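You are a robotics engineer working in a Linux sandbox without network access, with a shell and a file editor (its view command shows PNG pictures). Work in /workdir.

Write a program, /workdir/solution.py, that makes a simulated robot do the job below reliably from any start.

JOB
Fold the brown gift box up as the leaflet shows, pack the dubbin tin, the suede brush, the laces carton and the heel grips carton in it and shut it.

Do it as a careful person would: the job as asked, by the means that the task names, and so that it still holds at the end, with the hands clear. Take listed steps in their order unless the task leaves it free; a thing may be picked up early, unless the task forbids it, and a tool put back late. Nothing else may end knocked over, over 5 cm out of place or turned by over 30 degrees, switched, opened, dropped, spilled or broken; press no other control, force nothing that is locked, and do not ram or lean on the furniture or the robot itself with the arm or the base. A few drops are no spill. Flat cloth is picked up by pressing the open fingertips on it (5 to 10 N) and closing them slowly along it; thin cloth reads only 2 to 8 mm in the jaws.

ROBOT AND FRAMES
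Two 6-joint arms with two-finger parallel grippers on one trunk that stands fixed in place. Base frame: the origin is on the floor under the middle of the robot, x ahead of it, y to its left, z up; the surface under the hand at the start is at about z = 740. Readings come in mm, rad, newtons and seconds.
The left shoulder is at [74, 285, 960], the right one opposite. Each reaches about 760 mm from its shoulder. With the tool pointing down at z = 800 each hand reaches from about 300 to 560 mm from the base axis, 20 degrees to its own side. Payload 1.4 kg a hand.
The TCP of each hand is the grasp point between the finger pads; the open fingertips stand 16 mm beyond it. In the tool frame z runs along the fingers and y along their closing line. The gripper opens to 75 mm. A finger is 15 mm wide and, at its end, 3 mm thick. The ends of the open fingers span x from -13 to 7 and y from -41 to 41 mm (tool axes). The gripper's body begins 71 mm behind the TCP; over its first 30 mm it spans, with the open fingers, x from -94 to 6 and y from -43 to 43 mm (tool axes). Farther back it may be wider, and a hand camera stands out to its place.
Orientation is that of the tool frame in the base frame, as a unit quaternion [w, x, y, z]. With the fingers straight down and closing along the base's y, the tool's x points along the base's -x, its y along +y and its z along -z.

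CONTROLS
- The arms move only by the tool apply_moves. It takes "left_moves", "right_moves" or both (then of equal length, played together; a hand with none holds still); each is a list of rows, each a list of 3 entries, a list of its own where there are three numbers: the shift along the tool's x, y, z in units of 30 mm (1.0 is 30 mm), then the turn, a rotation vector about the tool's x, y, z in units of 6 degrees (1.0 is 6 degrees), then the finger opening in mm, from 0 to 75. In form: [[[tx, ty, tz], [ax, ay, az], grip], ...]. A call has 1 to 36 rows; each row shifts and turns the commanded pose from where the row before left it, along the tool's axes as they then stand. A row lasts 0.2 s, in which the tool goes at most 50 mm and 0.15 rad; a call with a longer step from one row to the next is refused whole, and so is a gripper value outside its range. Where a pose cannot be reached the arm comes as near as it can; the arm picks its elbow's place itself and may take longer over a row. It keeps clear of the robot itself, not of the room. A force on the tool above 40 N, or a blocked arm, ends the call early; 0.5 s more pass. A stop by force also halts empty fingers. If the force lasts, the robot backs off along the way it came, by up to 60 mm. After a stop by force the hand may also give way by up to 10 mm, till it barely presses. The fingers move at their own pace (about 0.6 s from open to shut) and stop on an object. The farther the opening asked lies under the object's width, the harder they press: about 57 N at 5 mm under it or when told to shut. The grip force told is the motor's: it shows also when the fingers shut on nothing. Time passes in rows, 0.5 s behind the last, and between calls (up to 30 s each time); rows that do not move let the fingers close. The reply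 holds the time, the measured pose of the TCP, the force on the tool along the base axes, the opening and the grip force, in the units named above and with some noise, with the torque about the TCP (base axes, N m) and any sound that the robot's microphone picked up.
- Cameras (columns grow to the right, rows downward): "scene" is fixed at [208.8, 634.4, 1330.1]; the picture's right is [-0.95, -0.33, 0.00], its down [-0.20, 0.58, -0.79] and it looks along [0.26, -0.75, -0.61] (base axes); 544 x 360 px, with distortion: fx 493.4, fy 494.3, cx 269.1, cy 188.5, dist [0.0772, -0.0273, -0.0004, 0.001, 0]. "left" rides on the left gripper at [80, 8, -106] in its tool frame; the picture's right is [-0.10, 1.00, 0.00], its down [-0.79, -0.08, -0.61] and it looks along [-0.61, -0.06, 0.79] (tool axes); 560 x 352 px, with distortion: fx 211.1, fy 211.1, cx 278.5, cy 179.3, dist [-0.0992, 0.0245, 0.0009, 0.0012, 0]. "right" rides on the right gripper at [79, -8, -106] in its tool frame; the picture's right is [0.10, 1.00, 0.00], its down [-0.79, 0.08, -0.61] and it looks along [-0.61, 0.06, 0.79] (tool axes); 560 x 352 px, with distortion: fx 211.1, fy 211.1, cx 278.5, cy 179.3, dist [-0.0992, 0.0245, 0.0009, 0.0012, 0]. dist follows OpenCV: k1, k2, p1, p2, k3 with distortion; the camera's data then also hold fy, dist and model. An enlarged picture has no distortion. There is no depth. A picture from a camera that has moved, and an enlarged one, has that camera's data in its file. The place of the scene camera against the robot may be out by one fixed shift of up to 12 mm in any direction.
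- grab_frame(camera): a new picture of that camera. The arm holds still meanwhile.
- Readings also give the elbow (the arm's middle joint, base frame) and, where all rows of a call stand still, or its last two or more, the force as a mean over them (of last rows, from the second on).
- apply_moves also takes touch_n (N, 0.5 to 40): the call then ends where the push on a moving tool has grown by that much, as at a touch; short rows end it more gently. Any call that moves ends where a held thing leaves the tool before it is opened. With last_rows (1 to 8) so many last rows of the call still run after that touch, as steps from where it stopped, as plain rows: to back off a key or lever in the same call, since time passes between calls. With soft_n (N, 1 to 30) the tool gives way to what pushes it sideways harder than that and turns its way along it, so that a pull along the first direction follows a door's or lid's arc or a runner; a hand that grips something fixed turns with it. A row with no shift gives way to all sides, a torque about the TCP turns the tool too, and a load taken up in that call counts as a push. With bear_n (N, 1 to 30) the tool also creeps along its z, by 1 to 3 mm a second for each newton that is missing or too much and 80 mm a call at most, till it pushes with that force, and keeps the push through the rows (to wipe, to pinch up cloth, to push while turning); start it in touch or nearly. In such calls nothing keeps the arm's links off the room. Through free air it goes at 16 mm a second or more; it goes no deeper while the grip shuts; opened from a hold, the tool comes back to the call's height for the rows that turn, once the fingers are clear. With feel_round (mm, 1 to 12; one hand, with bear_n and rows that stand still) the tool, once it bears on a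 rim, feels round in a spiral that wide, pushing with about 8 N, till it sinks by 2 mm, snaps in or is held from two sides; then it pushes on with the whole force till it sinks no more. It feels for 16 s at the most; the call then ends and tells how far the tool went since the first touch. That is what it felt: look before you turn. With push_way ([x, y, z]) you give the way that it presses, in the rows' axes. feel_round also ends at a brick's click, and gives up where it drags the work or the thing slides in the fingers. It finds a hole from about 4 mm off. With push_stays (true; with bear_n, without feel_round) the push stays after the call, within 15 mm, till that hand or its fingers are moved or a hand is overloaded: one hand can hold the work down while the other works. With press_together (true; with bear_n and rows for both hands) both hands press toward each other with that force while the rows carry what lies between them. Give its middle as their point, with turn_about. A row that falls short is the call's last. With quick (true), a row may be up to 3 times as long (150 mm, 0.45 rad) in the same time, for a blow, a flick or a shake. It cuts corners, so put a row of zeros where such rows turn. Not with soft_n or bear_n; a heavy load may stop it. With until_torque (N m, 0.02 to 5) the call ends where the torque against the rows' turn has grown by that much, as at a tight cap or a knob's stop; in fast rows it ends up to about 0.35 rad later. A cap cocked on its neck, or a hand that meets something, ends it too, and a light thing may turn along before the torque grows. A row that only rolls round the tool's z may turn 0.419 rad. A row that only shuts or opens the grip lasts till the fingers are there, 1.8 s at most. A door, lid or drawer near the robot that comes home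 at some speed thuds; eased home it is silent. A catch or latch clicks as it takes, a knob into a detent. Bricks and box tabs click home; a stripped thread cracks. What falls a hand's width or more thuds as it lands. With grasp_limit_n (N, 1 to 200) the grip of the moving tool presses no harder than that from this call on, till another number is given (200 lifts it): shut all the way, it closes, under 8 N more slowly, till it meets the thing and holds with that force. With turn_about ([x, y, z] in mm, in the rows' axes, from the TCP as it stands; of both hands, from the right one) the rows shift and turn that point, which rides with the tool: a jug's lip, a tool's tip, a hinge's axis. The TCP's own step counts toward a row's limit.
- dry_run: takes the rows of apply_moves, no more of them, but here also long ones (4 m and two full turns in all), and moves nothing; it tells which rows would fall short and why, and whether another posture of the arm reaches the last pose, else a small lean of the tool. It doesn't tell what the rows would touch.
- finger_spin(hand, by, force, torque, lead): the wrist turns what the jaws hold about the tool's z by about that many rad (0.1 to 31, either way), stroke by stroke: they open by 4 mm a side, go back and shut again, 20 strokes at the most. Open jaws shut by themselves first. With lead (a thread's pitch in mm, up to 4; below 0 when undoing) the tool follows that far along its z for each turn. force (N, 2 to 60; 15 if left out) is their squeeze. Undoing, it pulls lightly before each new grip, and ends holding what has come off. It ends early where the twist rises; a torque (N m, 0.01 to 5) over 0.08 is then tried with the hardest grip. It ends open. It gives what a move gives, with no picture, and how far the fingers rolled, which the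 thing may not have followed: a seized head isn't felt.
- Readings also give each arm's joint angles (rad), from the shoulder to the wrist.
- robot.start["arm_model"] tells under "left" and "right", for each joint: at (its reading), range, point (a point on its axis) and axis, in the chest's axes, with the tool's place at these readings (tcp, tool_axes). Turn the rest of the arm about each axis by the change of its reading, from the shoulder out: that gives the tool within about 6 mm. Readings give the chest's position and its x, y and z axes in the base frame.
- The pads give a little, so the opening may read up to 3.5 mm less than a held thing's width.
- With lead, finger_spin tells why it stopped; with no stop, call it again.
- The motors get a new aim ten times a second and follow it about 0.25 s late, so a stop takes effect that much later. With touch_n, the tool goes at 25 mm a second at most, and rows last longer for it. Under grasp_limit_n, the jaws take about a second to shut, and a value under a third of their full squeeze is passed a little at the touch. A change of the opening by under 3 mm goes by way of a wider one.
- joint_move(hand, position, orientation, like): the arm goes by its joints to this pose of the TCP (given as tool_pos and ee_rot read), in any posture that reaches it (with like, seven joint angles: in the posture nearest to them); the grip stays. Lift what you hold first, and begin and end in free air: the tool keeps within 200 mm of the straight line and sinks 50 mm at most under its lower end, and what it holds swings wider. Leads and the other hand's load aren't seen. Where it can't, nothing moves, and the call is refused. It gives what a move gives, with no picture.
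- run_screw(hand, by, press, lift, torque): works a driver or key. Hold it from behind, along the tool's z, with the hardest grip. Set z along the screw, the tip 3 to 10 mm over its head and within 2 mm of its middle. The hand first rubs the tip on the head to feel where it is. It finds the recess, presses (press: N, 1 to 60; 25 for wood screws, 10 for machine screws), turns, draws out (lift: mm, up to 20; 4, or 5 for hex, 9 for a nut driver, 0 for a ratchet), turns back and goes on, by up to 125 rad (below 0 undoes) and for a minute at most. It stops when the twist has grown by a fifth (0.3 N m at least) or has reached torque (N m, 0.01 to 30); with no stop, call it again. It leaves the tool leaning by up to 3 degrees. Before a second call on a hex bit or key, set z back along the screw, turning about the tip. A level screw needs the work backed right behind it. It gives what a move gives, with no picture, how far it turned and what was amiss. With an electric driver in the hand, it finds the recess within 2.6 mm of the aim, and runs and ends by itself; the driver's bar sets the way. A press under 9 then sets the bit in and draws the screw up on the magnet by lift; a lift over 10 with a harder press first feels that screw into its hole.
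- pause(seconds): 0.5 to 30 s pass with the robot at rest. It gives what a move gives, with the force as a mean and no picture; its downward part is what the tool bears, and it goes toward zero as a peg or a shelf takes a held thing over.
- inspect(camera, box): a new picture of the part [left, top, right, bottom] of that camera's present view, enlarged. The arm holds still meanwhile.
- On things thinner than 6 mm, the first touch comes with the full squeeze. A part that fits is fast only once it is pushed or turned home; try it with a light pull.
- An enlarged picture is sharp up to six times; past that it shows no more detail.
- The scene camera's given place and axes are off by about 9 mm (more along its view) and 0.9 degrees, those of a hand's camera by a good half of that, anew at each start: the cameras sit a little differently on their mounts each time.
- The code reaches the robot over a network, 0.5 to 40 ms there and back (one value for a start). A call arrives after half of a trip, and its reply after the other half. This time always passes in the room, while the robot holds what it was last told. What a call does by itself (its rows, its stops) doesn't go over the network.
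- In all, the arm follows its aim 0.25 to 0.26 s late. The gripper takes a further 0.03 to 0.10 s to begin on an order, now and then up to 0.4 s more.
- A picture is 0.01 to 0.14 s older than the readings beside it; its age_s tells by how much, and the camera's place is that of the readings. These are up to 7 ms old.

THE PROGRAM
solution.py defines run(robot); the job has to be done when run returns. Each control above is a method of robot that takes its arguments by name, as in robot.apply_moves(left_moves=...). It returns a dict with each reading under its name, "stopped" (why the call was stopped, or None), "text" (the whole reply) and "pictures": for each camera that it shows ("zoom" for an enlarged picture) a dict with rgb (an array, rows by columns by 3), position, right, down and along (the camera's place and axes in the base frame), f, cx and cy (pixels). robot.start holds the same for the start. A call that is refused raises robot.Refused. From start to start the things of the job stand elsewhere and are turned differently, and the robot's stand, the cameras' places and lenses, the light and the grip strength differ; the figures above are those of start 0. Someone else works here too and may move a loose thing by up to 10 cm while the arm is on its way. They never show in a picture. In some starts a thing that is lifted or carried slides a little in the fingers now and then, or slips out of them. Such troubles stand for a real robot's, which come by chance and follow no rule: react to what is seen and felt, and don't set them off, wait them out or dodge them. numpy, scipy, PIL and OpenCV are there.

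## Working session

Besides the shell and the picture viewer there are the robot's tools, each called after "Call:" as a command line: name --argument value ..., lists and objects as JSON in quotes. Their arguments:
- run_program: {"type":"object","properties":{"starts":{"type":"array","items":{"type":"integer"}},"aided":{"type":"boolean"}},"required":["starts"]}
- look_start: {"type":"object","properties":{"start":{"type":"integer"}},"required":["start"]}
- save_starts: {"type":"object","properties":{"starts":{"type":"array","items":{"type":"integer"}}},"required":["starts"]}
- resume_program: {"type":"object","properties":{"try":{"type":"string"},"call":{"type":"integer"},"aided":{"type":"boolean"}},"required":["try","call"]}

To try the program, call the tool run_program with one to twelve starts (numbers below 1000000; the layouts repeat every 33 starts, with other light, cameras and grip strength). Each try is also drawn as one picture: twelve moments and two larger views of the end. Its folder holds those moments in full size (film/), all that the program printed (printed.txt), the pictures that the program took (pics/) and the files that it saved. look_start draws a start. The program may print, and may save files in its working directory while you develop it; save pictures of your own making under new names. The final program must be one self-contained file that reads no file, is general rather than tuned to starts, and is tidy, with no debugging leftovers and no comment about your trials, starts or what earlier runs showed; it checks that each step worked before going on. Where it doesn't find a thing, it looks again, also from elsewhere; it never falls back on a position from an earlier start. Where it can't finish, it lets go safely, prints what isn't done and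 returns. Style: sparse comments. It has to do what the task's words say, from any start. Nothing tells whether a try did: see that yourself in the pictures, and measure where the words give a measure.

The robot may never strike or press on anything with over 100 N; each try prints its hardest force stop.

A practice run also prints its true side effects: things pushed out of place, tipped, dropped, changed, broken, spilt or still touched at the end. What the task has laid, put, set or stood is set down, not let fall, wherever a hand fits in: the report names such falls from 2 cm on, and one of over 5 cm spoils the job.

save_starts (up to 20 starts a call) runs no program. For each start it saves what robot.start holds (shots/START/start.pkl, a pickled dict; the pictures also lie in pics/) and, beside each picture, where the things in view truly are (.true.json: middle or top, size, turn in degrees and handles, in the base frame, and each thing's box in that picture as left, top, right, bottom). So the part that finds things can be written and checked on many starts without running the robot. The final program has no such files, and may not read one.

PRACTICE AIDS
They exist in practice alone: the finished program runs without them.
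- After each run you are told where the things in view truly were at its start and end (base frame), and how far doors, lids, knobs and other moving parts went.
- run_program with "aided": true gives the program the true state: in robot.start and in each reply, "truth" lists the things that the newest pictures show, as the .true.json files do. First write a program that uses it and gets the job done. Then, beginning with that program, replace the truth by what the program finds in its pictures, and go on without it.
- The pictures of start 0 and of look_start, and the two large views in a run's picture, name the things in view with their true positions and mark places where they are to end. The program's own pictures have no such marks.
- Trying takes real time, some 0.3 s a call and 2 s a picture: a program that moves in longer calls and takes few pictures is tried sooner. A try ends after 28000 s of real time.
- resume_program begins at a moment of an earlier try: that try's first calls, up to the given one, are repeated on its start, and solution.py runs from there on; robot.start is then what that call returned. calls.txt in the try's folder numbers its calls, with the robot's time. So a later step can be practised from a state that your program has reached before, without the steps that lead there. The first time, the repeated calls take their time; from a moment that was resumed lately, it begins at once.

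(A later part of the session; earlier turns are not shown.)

```bash
cd /workdir; sed -n 605,925p src/job.py
```

```text
        raise Trouble("the tabs of the inner wall have not clicked")

    def fold_back(self):
        W = self.world
        hand, way, hold = self.take_places("back")
        for _ in range(4):
            way = Back(W.angles, way.flip, way.lean, way.along)
            self.do(hand, way.above(12), speed=10)
            self.rig.settle(hand, 1.5)
            W.outcomes = lid_at((0, 0), (16, 0), (4, 14), (10, 20), *[(46, 2), (38, 16)] * (not way.flat))
            self.do(hand, *way.sweep(), speed=7)
            self.mark(hand, "swept")  #dev
            self.rig.wait(4 if way.flat else 15)
            self.do(hand, *way.back(), speed=15)
            W.loosen(2, 1)
            self.look(hand)
            if W.angles["back"] > 30:
                return self.let_go(hand, hold)
        raise Trouble("the back wall does not come up")

    # ------------------------------------------------------------ packing

    def has_hold(self, hand, item):
        return min(abs(self.rig.arm[hand].width + 1.5 - item.size[1:])) < 4

    def pick(self, name, spots, spare):
        """Lifts the item in a way that suits one of the spots, and takes it over there."""
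        rig, looked, unseen = self.rig, False, 0
        for _ in range(9):
            item = self.items[name]
            best = choose_grasp(rig.arm, item, spots(), self.room(without=item), spare, self.used)
            if best is None:
                raise Trouble(f"no way to take the {name}")
            _, hand, grasp, A, B = best
            print("pick", name, round(best[0], 1), hand, grasp.lean, grasp.slant, A[:2, 3], round(heading(A[:3, 0])), B[:2, 3], round(heading(B[:3, 0])))  #dev
            arm, above, self.grasp = rig.arm[hand], grasp.taking(66, 45).moved(A), (name, hand, grasp.lean)
            self.rest(OTHER[hand])
            if not looked or max(np.divide(gap(arm.goal.T, above.T), (22, 20))) > 1:
                self.travel(hand, above)
                if not (looked and unseen):
                    looked, unseen = True, not self.find(name, hand)
                    continue
            lifted = grasp.taking(66, -75).moved(A)
            route = self.route(hand, grasp.at(66, -75).moved(B), lifted, item, grasp)
            if route is None:
                raise Trouble(f"no free way for the {name}")
            print("   carry", len(route), round(max(s.T[2, 3] for s in route) - TABLE))  #dev
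            rig.go(hand, grasp.taking(30, 22 + 12 * unseen).moved(A), speed=12)
            rig.settle(hand, 1.5)
            rig.go(hand, grasp.taking(0, 22 + 12 * unseen).moved(A), speed=8)
            rig.settle(hand, 2, 2)
            rig.go(hand, grasp.taking(-3, 22, 3).moved(A))
            rig.grip(hand, 0, 40)
            self.mark(hand, "gripped")  #dev
            if self.has_hold(hand, item):
                grasp.T[0, 3] += np.clip((inv(A) @ arm.true())[0, 3] - grasp.T[0, 3], -8, 8)
                self.load, rig.lost_at = (hand, grasp, item), None
                rig.go(hand, lifted, speed=12)
                rig.play(**{hand: route})
                if self.has_hold(hand, item):
                    return hand, grasp, B
                self.note_drop()
            rig.grip(hand, min(grasp.width + 20, 75), 200)
            self.retreat(hand)
            self.find(name, hand)
            looked = False
        raise Trouble(f"the {name} cannot be picked up")

    def note_drop(self):
        (hand, grasp, item), self.load = self.load, None
        fall = (self.rig.lost_at or {hand: self.rig.arm[hand].true()})[hand] @ inv(grasp.T)
        item.T = lying((*fall[:2, 3], heading(fall[:3, 0])))
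        print("   DROPPED", fall[:3, 3])  #dev

    def put(self, T, spare):
        """Sets the held item down and lets go; if it does not get down, lifts it again and tells so."""
        hand, grasp, item = self.load
        rig, arm = self.rig, self.rig.arm[hand]
        for up in (45, 9):
            rig.go(hand, grasp.at(up, -75).moved(T), speed=8)
            rig.settle(hand, 1.3, 2)
        rig.go(hand, grasp.at(-3, -75).moved(T), grasp.at(-3, -75, 3).moved(T), speed=4)
        self.mark(hand, "down")  #dev
        down = arm.true()[2, 3] - arm.goal.T[2, 3] < 12
        if down:
            self.load, item.T = None, T
        rig.play(**{hand: [grasp.at(0, spare if down else -75).moved(T)] * 3}, grasp_limit_n=40)
        rig.go(hand, grasp.at(66, spare if down else -75).moved(T), speed=10)
        return down

    def put_back(self):
        """Takes the held item back to where it lay."""
        hand, grasp, item = self.load
        if not self.has_hold(hand, item):
            return self.note_drop()
        arm, above = self.rig.arm[hand], grasp.at(66, -75).moved(min(item.alike(item.T), key=lambda T: gap(T @ grasp.T, self.rig.arm[hand].true())[1]))
        arm.resync(0)
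        self.rig.go(hand, Step(raised(hand, arm.true(), max(above.T[2, 3] - arm.true()[2, 3], 0)), 0), speed=12)
        route = self.route(hand, above, None, item, grasp)
        if route is None:
            raise Trouble(f"no free way for the {item.name}")
        self.rig.play(**{hand: route})
        if not self.put(above.T @ inv(grasp.at(66, -75).T), 18):
            raise Trouble(f"the {item.name} does not get down")

    def lies_inside(self, item):
        return (abs(move_pts(inv(self.world.box) @ item.T, item.sole())[:, :2]) < (72, 104)).all()

    def stow(self, name):
        W, spot, item = self.world, lying(ITEMS[name][1], CARD), self.items[name]
        self.draw_out(item)
        if choose_grasp(self.rig.arm, item, [(0, W.box @ spot)], self.room(without=item), 6) is None:
            card = Room(W.box, W.angles, [])
            self.set_aside(item, lambda T: card.distances(move_pts(T, item.sole())).min() > 45)
        hand, grasp, B = self.pick(name, lambda: [(0, W.box @ spot)], 6)
        spot, corners = inv(W.box) @ B, move_pts(inv(grasp.T), list(product(*(item.bounds + [[-4], [4]]).T)))
        for _ in range(3):
            if not W.take(hand, W.picture(hand, corners)):
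                self.look(OTHER[hand])
            if self.put(W.box @ spot, 7):
                self.inside(hand, item)  #dev
                return
        raise Trouble(f"the {name} does not go in")

    def pack(self, name):
        if not self.lies_inside(self.items[name]):
            self.stow(name)
        item = self.packed[name] = self.items.pop(name)
        item.T = inv(self.world.box) @ item.T

    # ------------------------------------------------------------ shutting

    def both(self, **paths):
        """Moves the two hands together through as many steps each, given in the box frame."""
        self.rig.play(**{hand: [a.toward(b, t).moved(self.world.box) for a, b in zip(steps, steps[1:]) for t in (1 / 3, 2 / 3, 1)]
                         for hand, steps in paths.items()})

    def opened(self):
        return 180 - self.world.angles["back"] - self.world.angles["lid"]

    def lower_lid(self, push, tuck):
        """The left hand stops the box while the right one pushes the lid over, and then goes above the flap."""
        W, rig = self.world, self.rig
        self.rest("right")
        self.travel("left", tuck.foot(66, 24).moved(W.box))
        self.look("left")
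        self.do("left", tuck.foot(8, 13), speed=10)
        rig.settle("left", 1.5)
        self.do("left", tuck.foot(2, 10), tuck.foot(1, 2), tuck.foot(-2, 1), tuck.foot(0, 0, 16), speed=4)
        steps, down = push.sweep(W.angles["back"], W.angles["lid"]), 5.3 if W.angles["lid"] < 30 else 3
        self.travel("right", steps[0].moved(W.box))
        W.take("right", W.picture("right"))
        self.do("right", steps[1])
        rig.settle("right", 2)
        W.outcomes = SPRUNG + lid_at((48, 5, W.angles["flap"]))
        self.do("right", *steps[2:], *[push.claw(32, down, 1.5)] * 2, speed=6)
        self.mark("right", "claw")  #dev
        self.do("left", *tuck.rise()[:2], speed=6)
        self.do("left", *tuck.rise()[2:], speed=12)
        W.loosen(4, 1.5)
        for _ in range(3):
            W.outcomes = [{"back": (90, 2), "lid": (lid, 4)} for lid in (50, 59, 68)]
            self.look("left", "flap")
            if 21 < self.opened() < 42:
                return down
            down += 2 * np.sign(self.opened() - 32)
            self.do("right", *[push.claw(32, down, 1.5)] * 8)
        raise Trouble("the lid does not come over")

    def tuck_flap(self, push, tuck, down):
        """The left hand bends the flap in and brings the lid down with it; the right one backs the box, then takes over."""
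        tuck.rest = self.world.angles["flap"]
        land, bend = tuck.land(self.opened()), tuck.bend()
        self.world.outcomes = SPRUNG
        self.do("left", land[0], speed=10)
        self.rig.settle("left", 1)
        self.do("left", land[1], speed=4)
        self.both(left=land[1:], right=[push.claw(32, share * down, 1.5) for share in (1, 0.6, 0)])
        self.mark("left", "landed")  #dev
        bend, backing = land[-1:] + bend, [push.claw(32, 0, 1.5)] + [push.claw(32, 0, s.force[0] + 1, 87) for s in bend]
        self.both(left=bend[:4] + bend[3:4], right=backing[:4] + backing[3:4])
        self.mark("left", "bent")  #dev
        self.both(left=bend[3:], right=backing[3:])
        self.mark("left", "lowered")  #dev
        self.both(left=bend[-1:] * 2 + tuck.leave(),
                  right=[backing[-1], push.claw(11, 6, -backing[-1].force[0], 87), push.claw(11, 8, 1, 87), push.press(12), push.press(15)])
        self.mark("left", "off")  #dev
        self.rig.wait(20)
        self.lift_off("right", 60)

    def is_shut(self):
        """Looks at the lid from several places, with both hands off it: its print lines up only at its true height."""
        W, views = self.world, []
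        if not W.outcomes:
            return self.opened() < 7
        W.loosen(6, 2)
        for name, angle in (("back", 80), ("lid", 60)):
            W.expect(name, angle, 10)
        self.rest("right")
        for v, z in ((25, 85), (-65, 85), (-35, 165)):
            places = [W.box @ pose(rot(EZ, 90) @ DOWN, (-130, v - nearer, z)) for nearer in (0, 10, 20, 30, 45)]
            self.travel("left", Step(max(places, key=lambda T: min(self.rig.arm["left"].room(T), 0.1)), 0))
            view = W.picture("left"), inv(W.box) @ W.camera("left")
            for other in views:
                low, level, high = (print_match((other, view), z) for z in (20, 44, 68))
                print("   print", round(low, 2), round(level, 2), round(high, 2), tsum(W.reply))  #dev
                if level > max(0.45, low, high):
                    W.believe(*W.supposing(SHUT))
                    W.outcomes = []
                    return True
            views.append(view)
        return False

    def shut(self):
        W = self.world
        if self.is_shut():
            return
        room = self.room(folds={"back": 90, "lid": 90, "flap": 90})
        push, tuck = (choose_one({hand: self.rig.arm[hand]}, W.box, across(kind, (0,)), room)
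                      for hand, kind in (("right", Shut), ("left", Tuck)))
        if push is None or tuck is None:
            raise Trouble("no way to reach the lid")
        print("shut", [(round(w[0], 1), w[2].flip, w[2].lean) for w in (push, tuck)])  #dev
        self.tuck_flap(push[2], tuck[2], self.lower_lid(push[2], tuck[2]))
        if not self.is_shut():
            raise Trouble("the lid has sprung open")

    # ------------------------------------------------------------ the whole job

    def fold_side(self, s):
        name = "side", s
        if choose_one(self.rig.arm, self.world.box, lever_moves(name), self.room()) is None and self.world.angles["side", -s] > 60:
            self.shift_box(self.work)
        self.fold_up(name, 80, 156)

    def fold_sides(self):
        merit = {s: (choose_one(self.rig.arm, self.world.box, lever_moves(("side", s)), self.room()) or [-99])[0] for s in (1, -1)}
        for s in sorted(merit, key=lambda s: -merit[s] - 200 * (self.world.angles["side", s] > 8)):
            if self.world.angles["side", s] < 80:
                self.fold_side(s)

    def place_box(self):
        self.shift_box(self.work)
        self.placed = True

    def steps(self):
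        sides = {1: "left", -1: "right"}
        return [("find the things", self.survey),
                ("fold the sides up", self.fold_sides),
                ("turn the box", self.place_box),
                *((f"fold the {sides[s]} {ear} in", lambda name=(ear, s): self.fold_ear(name))
                  for ear, s in (("front ear", 1), ("front ear", -1), ("back ear", -1), ("back ear", 1))),
                ("roll the front wall over", self.fold_front_wall),
                *((f"fold the {sides[s]} wing up", lambda s=s: self.fold_up(("wing", s), 85, 160)) for s in sides),
                ("fold the flap up", lambda: self.fold_up("flap", 48, 105)),
                ("fold the back wall up", self.fold_back),
                *((f"pack the {name}", lambda name=name: self.pack(name)) for name in ITEMS),
                ("shut the lid", self.shut)]

    def recover(self, trouble):
        W = self.world
        self.used.append(self.grasp)
        if self.load:
            self.put_back()
        self.retreat()
        if isinstance(trouble, Lost):
            if 20 < W.angles["front"] < 80 and not W.outcomes:
                W.outcomes = UNCREASED + CREASED
            self.find_box(W.place[:2], 160, W.place[2] + np.arange(-60, 61, 4))
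        if self.placed and W.angles["back"] < 30 and max(np.divide(gap(W.box, lying(self.work)), (30, 10))) > 1:
            try:
                self.place_box()
            except Trouble:
                self.retreat()

    def attempt(self, name, step):
        trouble, began = None, self.rig.last["clock"]
        for _ in range(8):
            try:
                if trouble:
                    self.recover(trouble)
                step()
                return True
            except (Trouble, self.robot.Refused) as error:
                trouble = error
                print("TROUBLE", self.robot.n, repr(trouble)[:110], [f.name + str(f.lineno) for f in traceback.extract_tb(trouble.__traceback__)][1:4])  #dev
                self.mark("left", "trouble", "scene")  #dev
            print(f"Could not {name}: {str(trouble)[:90]}.")
            if self.rig.last["clock"] > began + PATIENCE:
                break
        return False

    def finish(self):
        """Sets down what is held and takes the hands clear."""
        with suppress(Trouble, self.robot.Refused):
            if self.load:
                self.put_back()
            self.retreat()
            for hand in HANDS:
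                self.rest(hand)


def run(robot):
    job = Job(robot)
    steps = job.steps()
    while steps and job.attempt(*steps[0]):
        steps.pop(0)
    job.finish()
    print("Not done: " + "; ".join(name for name, _ in steps) if steps else "The box is folded, packed and shut.")
```

View /workdir/runs/087_start229/film.png

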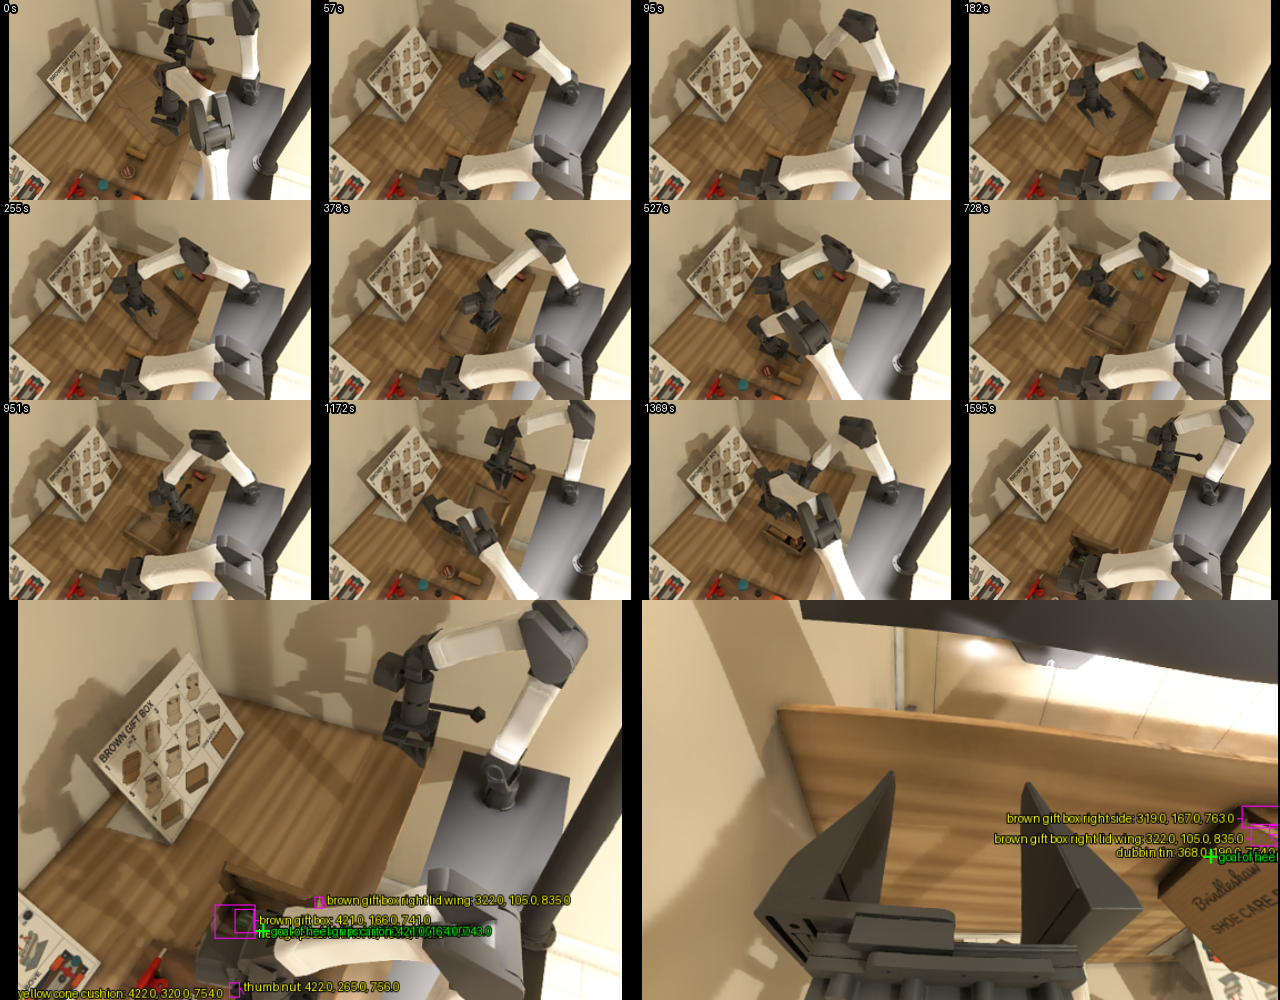

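View /workdir/runs/087_start221/film.png

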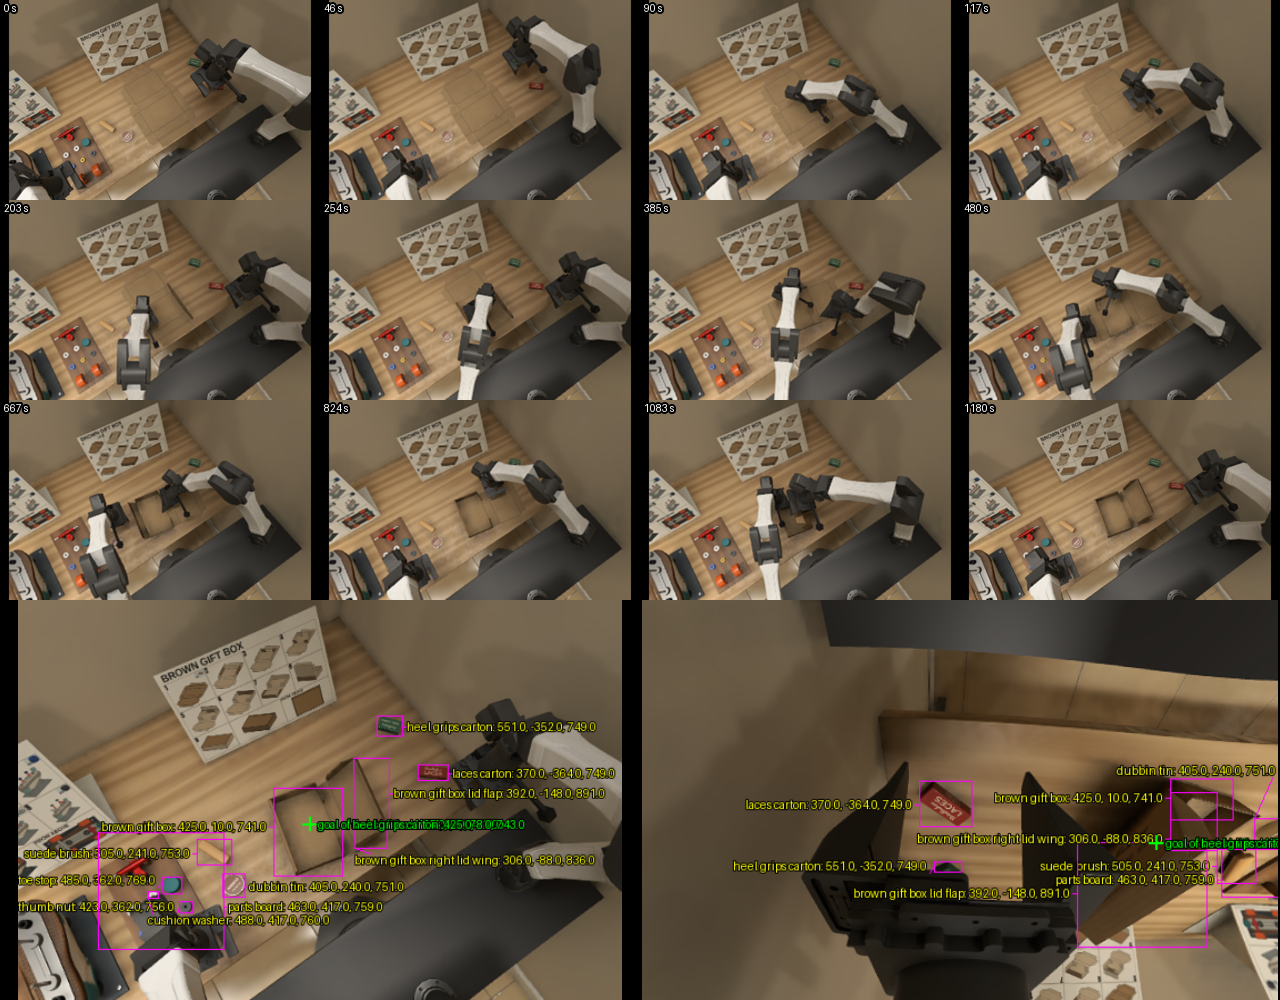

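View /workdir/runs/087_start228/film.png

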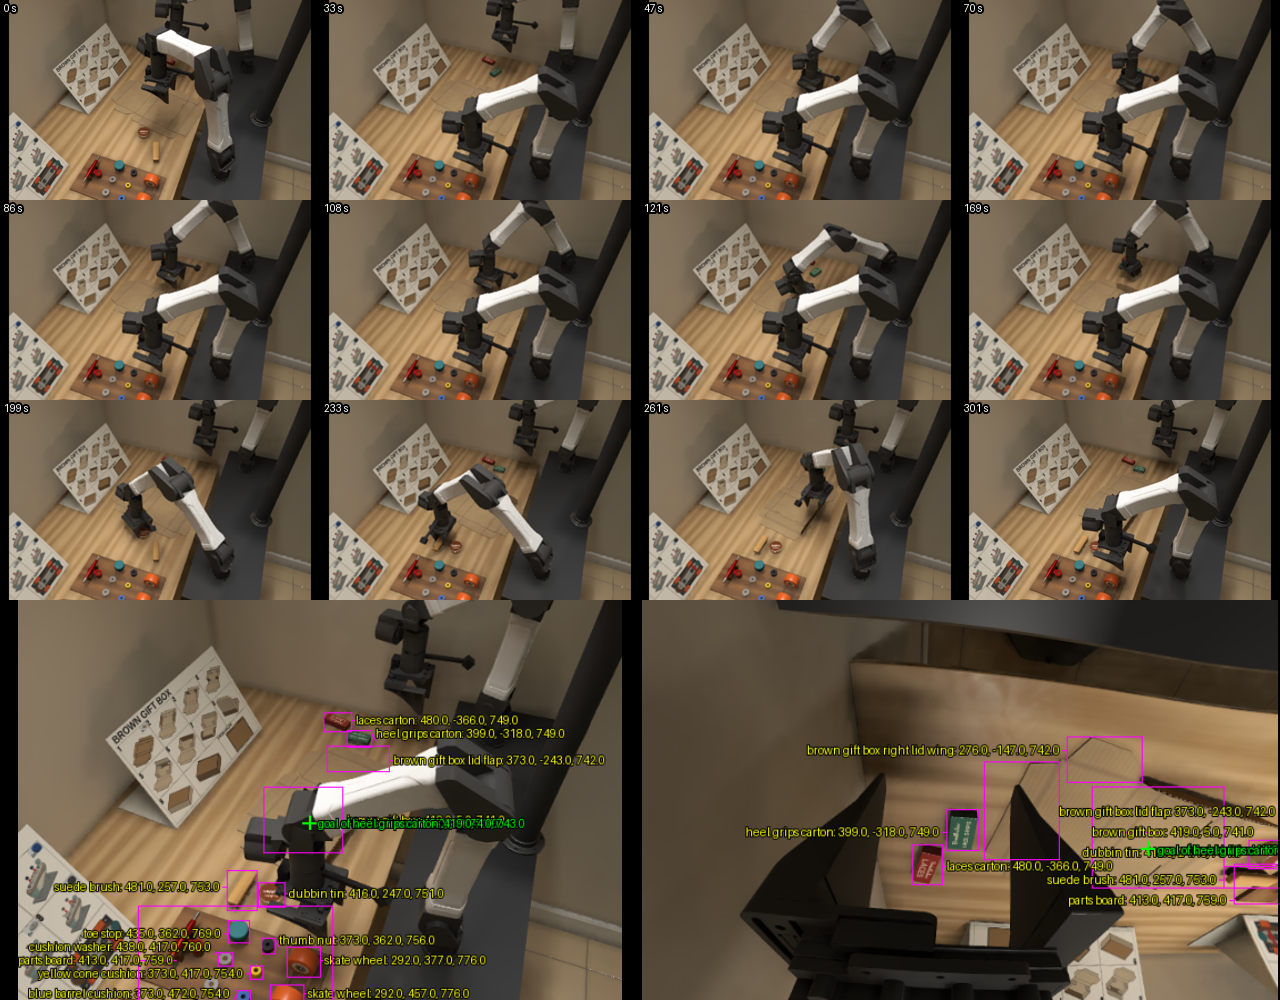

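```bash
cd /workdir; cat fake.py; cat src/plan.py
```

```text
"""Kinematic stand-in: runs the job's planning without the simulator."""
from lib import *
WALLS=json.load(open('/workdir/tmp/walls.json'))
class FakeRobot:
    def __init__(s,start): s.start=start; s.n=0
class FakeRig(Rig):
    hold=None
    def play(s,left=None,right=None,**o):
        for h,p in(('left',left),('right',right)):
            if not p: continue
            a=s.arm[h]
            if min(a.room(x.T) for x in p)<-0.005: raise Trouble(f'the {h} hand cannot reach')
            a.goal=p[-1]; a.q=joints_for(h,p[-1].T)[0]; a.q_goal=a.q.copy(); a.width=max(p[-1].grip,s.hold or 0) ; s.rows+=len(p); s.log.append((h,p))
        s.calls+=1; return s.last
    def grip(s,h,w,limit):
        a=s.arm[h]; a.goal=Step(a.goal.T,w,a.goal.force,a.goal.at); a.width=max(w,s.hold or 0); s.calls+=1
    def settle(s,*a,**k): pass
    def wait(s,*a): pass
def fake_job(layout,place=None,angles={},noise=0):
    st=pickle.load(open(f'/workdir/shots/{layout}/start.pkl','rb')); T=shot_truth(layout); b=T['brown gift box']
    J=Job(FakeRobot(st)); J.rig=FakeRig(J.robot); J.rig.rows=J.rig.calls=0; J.rig.log=[]
    J.world=World(J.rig,place if place is not None else (*b['centre'][:2],wrap(b['yaw']+90)))
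    for k,v in angles.items(): J.world.expect(k,v)
    J.true_items={n:Item(n,lying((*T[n]['centre'][:2],T[n]['yaw']))) for n in ITEMS}
    J.true_wall=WALLS[layout]
    return J
World.picture=lambda *a,**k:None
Job.inside=Job.look=Job.mark=Job.find_box=lambda *a,**k:None
Job.find=World.take=lambda *a,**k:True
def _fi(J,names,*a):
    for p in LOOKOUTS: J.lookout(p)
    J.items=J.true_items; J.walls=[J.true_wall]
Job.find_items=_fi
_pick=Job.pick
def _pk(J,name,*a):
    J.rig.hold=J.items[name].size[1]-1.5
    try: return _pick(J,name,*a)
    finally: J.rig.hold=None
Job.pick=_pk
FOLDED={n:88 for n in FOLDS}; FOLDED.update(back=47,lid=1,flap=54)
def _resolve(W,*a,**k):
    o=W.outcomes; W.outcomes=[]
    if not o or 'back' not in o[0]: return True
    pick=o[4] if len(o)==6 else o[1]
    W.believe(*W.supposing(pick)); return True
World.take=_resolve
Job.look=lambda J,*a,**k:_resolve(J.world)
import lib
def print_match(v,z): return 0.8*(z==44)
lib.print_match=print_match; lib.tsum=lambda r:''; World.reply=None; World.camera=lambda W,h:np.eye(4)
def _pr(J,h,way,c):
    J.do(h,*way.again(c),way.press(29),*way.off(),*way.again(),way.press(38)); return True
Job.press_rim=_pr


# ---------------------------------------------------------------- room to move

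# Balls (x, y, z, radius) on a finger, on the tool, on the wrist and on the forearm.
FINGER = np.array([(x, thick / 2, z, thick / 2) for z, thick, slant, count in (
    (14.5, 3, -4, 2), (5, 5, -13, 2), (-5, 7, -21, 3), (-16, 10, -28, 3), (-27, 14, -35, 3), (-39, 19, -45, 4), (-54, 24, -60, 4))
                   for x in np.linspace(slant + thick / 2, 6 - thick / 2, count)])
ON_TOOL = np.array([(x, y, -82, 13) for x in (-84, -57, -30, -4) for y in (-38, 0, 38)]
                   + [(-44, 0, z, 32) for z in (-115, -140, -166)]
                   + [(10, 0, -120, 10), (35, 0, -120, 10), (60, 0, -120, 10), (88, 0, -116, 22)], float)
ON_WRIST = np.array([(45, 0, -74, 33), (75, 0, -74, 33), (0, 0, -37, 36), (0, 0, 0, 44)], float)
ON_FOREARM = np.array([(245 * t, 0, 60 * t, 38) for t in (0, 0.2, 0.4, 0.6, 0.8)], float)
RADII = np.r_[FINGER[:, 3], FINGER[:, 3], ON_TOOL[:, 3], ON_WRIST[:, 3], ON_FOREARM[:, 3]]
ON_FINGER = np.arange(len(RADII)) < 2 * len(FINGER)
ON_CAMERA = np.r_[np.zeros(2 * len(FINGER)), ON_TOOL[:, 0] > 0, np.zeros(len(ON_WRIST) + len(ON_FOREARM))] > 0
BOUNDS = np.array([(*o.min(0), 0, *o.max(0), CARD) for o in OUTLINES]).reshape(-1, 2, 3)


def hull(hand, q, grip):
    frames = arm_frames(hand, q)
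    finger = FINGER[:, :3] + (0, grip / 2, 0)
    return np.r_[move_pts(frames[-1], np.r_[finger, finger * (1, -1, 1), ON_TOOL[:, :3]]),
                 move_pts(frames[3], ON_WRIST[:, :3]), move_pts(frames[2], ON_FOREARM[:, :3])]


def hull_at(hand, step):
    return hull(hand, joints_for(hand, step.T)[0], step.grip)


def apart(A, B):
    """The least gap between any of the hulls A and the hull B."""
    return (cdist(np.reshape(A, (-1, 3)), B).reshape(-1, len(RADII), len(RADII)) - RADII[:, None] - RADII).min()


def from_trunk(P):
    return np.where(P[:, 2] < 1000, P[:, 0] - RADII - np.where(ON_CAMERA, 158, 169), 99).min()


class Room:
    """What stands in the way of an arm: card, blocks (pose, corners), the table and the trunk."""

    def __init__(self, box, angles, blocks):
        card = list(zip(box @ all_panel_poses(angles), BOUNDS))
        self.frames = np.array([inv(T) for T, _ in card + blocks])
        self.bounds = np.array([b for _, b in card + blocks], float)
        self.lying = [k for k, (T, b) in enumerate(card) if move_pts(T, b)[:, 2].max() < TABLE + 6]

    def distances(self, P):
        local = P @ self.frames[:, :3, :3].transpose(0, 2, 1) + self.frames[:, None, :3, 3]
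        out = np.maximum(self.bounds[:, None, 0] - local, local - self.bounds[:, None, 1])
        return np.linalg.norm(np.maximum(out, 0), axis=2) + np.minimum(out.max(2), 0)

    def clearance(self, P, touching=None):
        """With touching, a list of panels, the fingers may touch these and whatever lies on the table."""
        d = self.distances(P) - RADII
        level = P[:, 2] - TABLE - RADII
        if touching is not None:
            d[np.ix_(self.lying + [NAMES.index(n) for n in touching], ON_FINGER)], level[ON_FINGER] = 99, 99
        return min(d.min(), level.min(), from_trunk(P))


class Trial:
    """Steps tried out on the model: merit is above 0 if the arm can do them, and grows with the room to spare."""

    def __init__(self, arm, steps, room, touching, least=3):
        hand, joints = arm.hand, []
        self.merit = 10.0
        for step in steps:
            self.merit = min(self.merit, math.degrees(arm.room(step.T)) - 2)
            if self.merit <= 0:
                return
        for step in steps:
            q = joints_for(hand, step.T)[0]
            turns, lead = strain(hand, q, step)
            aim = q + turns
            joints.append((q, aim, step.grip))
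            self.merit = min(self.merit, math.degrees(np.minimum(aim - arm.offset - LOW, HIGH - aim + arm.offset).min()) - 1,
                             2 * (23 - math.degrees(abs(turns).max())), (150 - lead) / 4)
            if self.merit <= 0:
                return
        self.true = np.array([hull(hand, q, grip) for q, _, grip in joints])
        self.aimed = np.array([hull(hand, aim - arm.offset, grip) for _, aim, grip in joints])
        self.merit = min(self.merit, *(room.clearance(P, touching) - least for P in self.true), *map(from_trunk, self.aimed),
                         apart(self.true, RESTING[OTHER[hand]]) - 20)

    def beside(self, other):
        """The same for these steps while the other arm stands at its first."""
        return min(apart(self.true, other.true[0]) - 12, apart(self.aimed, other.aimed[0]) - 24,
                   apart(self.aimed, other.true[0]) - 4)


def raised(hand, T, lift):
    """That much higher, and drawn in toward the shoulder if it has to be."""
    inward = unit((vec(60, 300 * SIDE[hand], 0) - T[:3, 3]) * (1, 1, 0))
    for back in range(0, 80, 10):
        out = pose(p=lift * EZ + back * inward) @ T
        if joints_for(hand, out)[1] > 0.03:
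            break
    return out


def by_joints(hand, a, b, degrees=5.0):
    qa, qb = joints_for(hand, a.T)[0], joints_for(hand, b.T)[0]
    n = math.ceil(max(np.degrees(abs(qb - qa) / (0.8, 1, 1, 1.4, 1.4, 1.6)).max() / degrees, 1))
    return [Step(arm_frames(hand, qa + (qb - qa) * (i + 1) / n)[-1], b.grip, at=b.at) for i in range(n - 1)] + [b]


def detours(hand, a, b):
    """Steps to pass on the way from a to b: the plainest first, then ever wilder ones."""
    def lifted(step, up):
        return [Step(raised(hand, step.T, up), b.grip)] if up else []

    for up, down in ((0, 0), (40, 0), (0, 40), (40, 40), (80, 40), (40, 80), (80, 80), (120, 120), (160, 160)):
        yield lifted(a, up) + lifted(b, down)
    rng = np.random.default_rng(0)
    qa, qb = joints_for(hand, a.T)[0], joints_for(hand, b.T)[0]
    for k in range(500):
        wild = min(0.3 + k / 200, 1)
        vias = [pose(p=wild * rng.uniform((-110, -110, 0), (110, 110, 220))) @ arm_frames(hand, qa + t * (qb - qa))[-1]
                for t in np.sort(np.clip(rng.uniform(-0.4, 1.4, 2), 0, 1))]
        yield lifted(a, rng.choice((0, 25, 60))) + [Step(raised(hand, T, 0), b.grip) for T in vias] + lifted(b, rng.choice((0, 25, 60)))


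def rest_step(hand):
    return Step(pose(DOWN, (245, 345 * SIDE[hand], 900)), 75)


RESTING = {hand: hull_at(hand, rest_step(hand)) for hand in HANDS}
```

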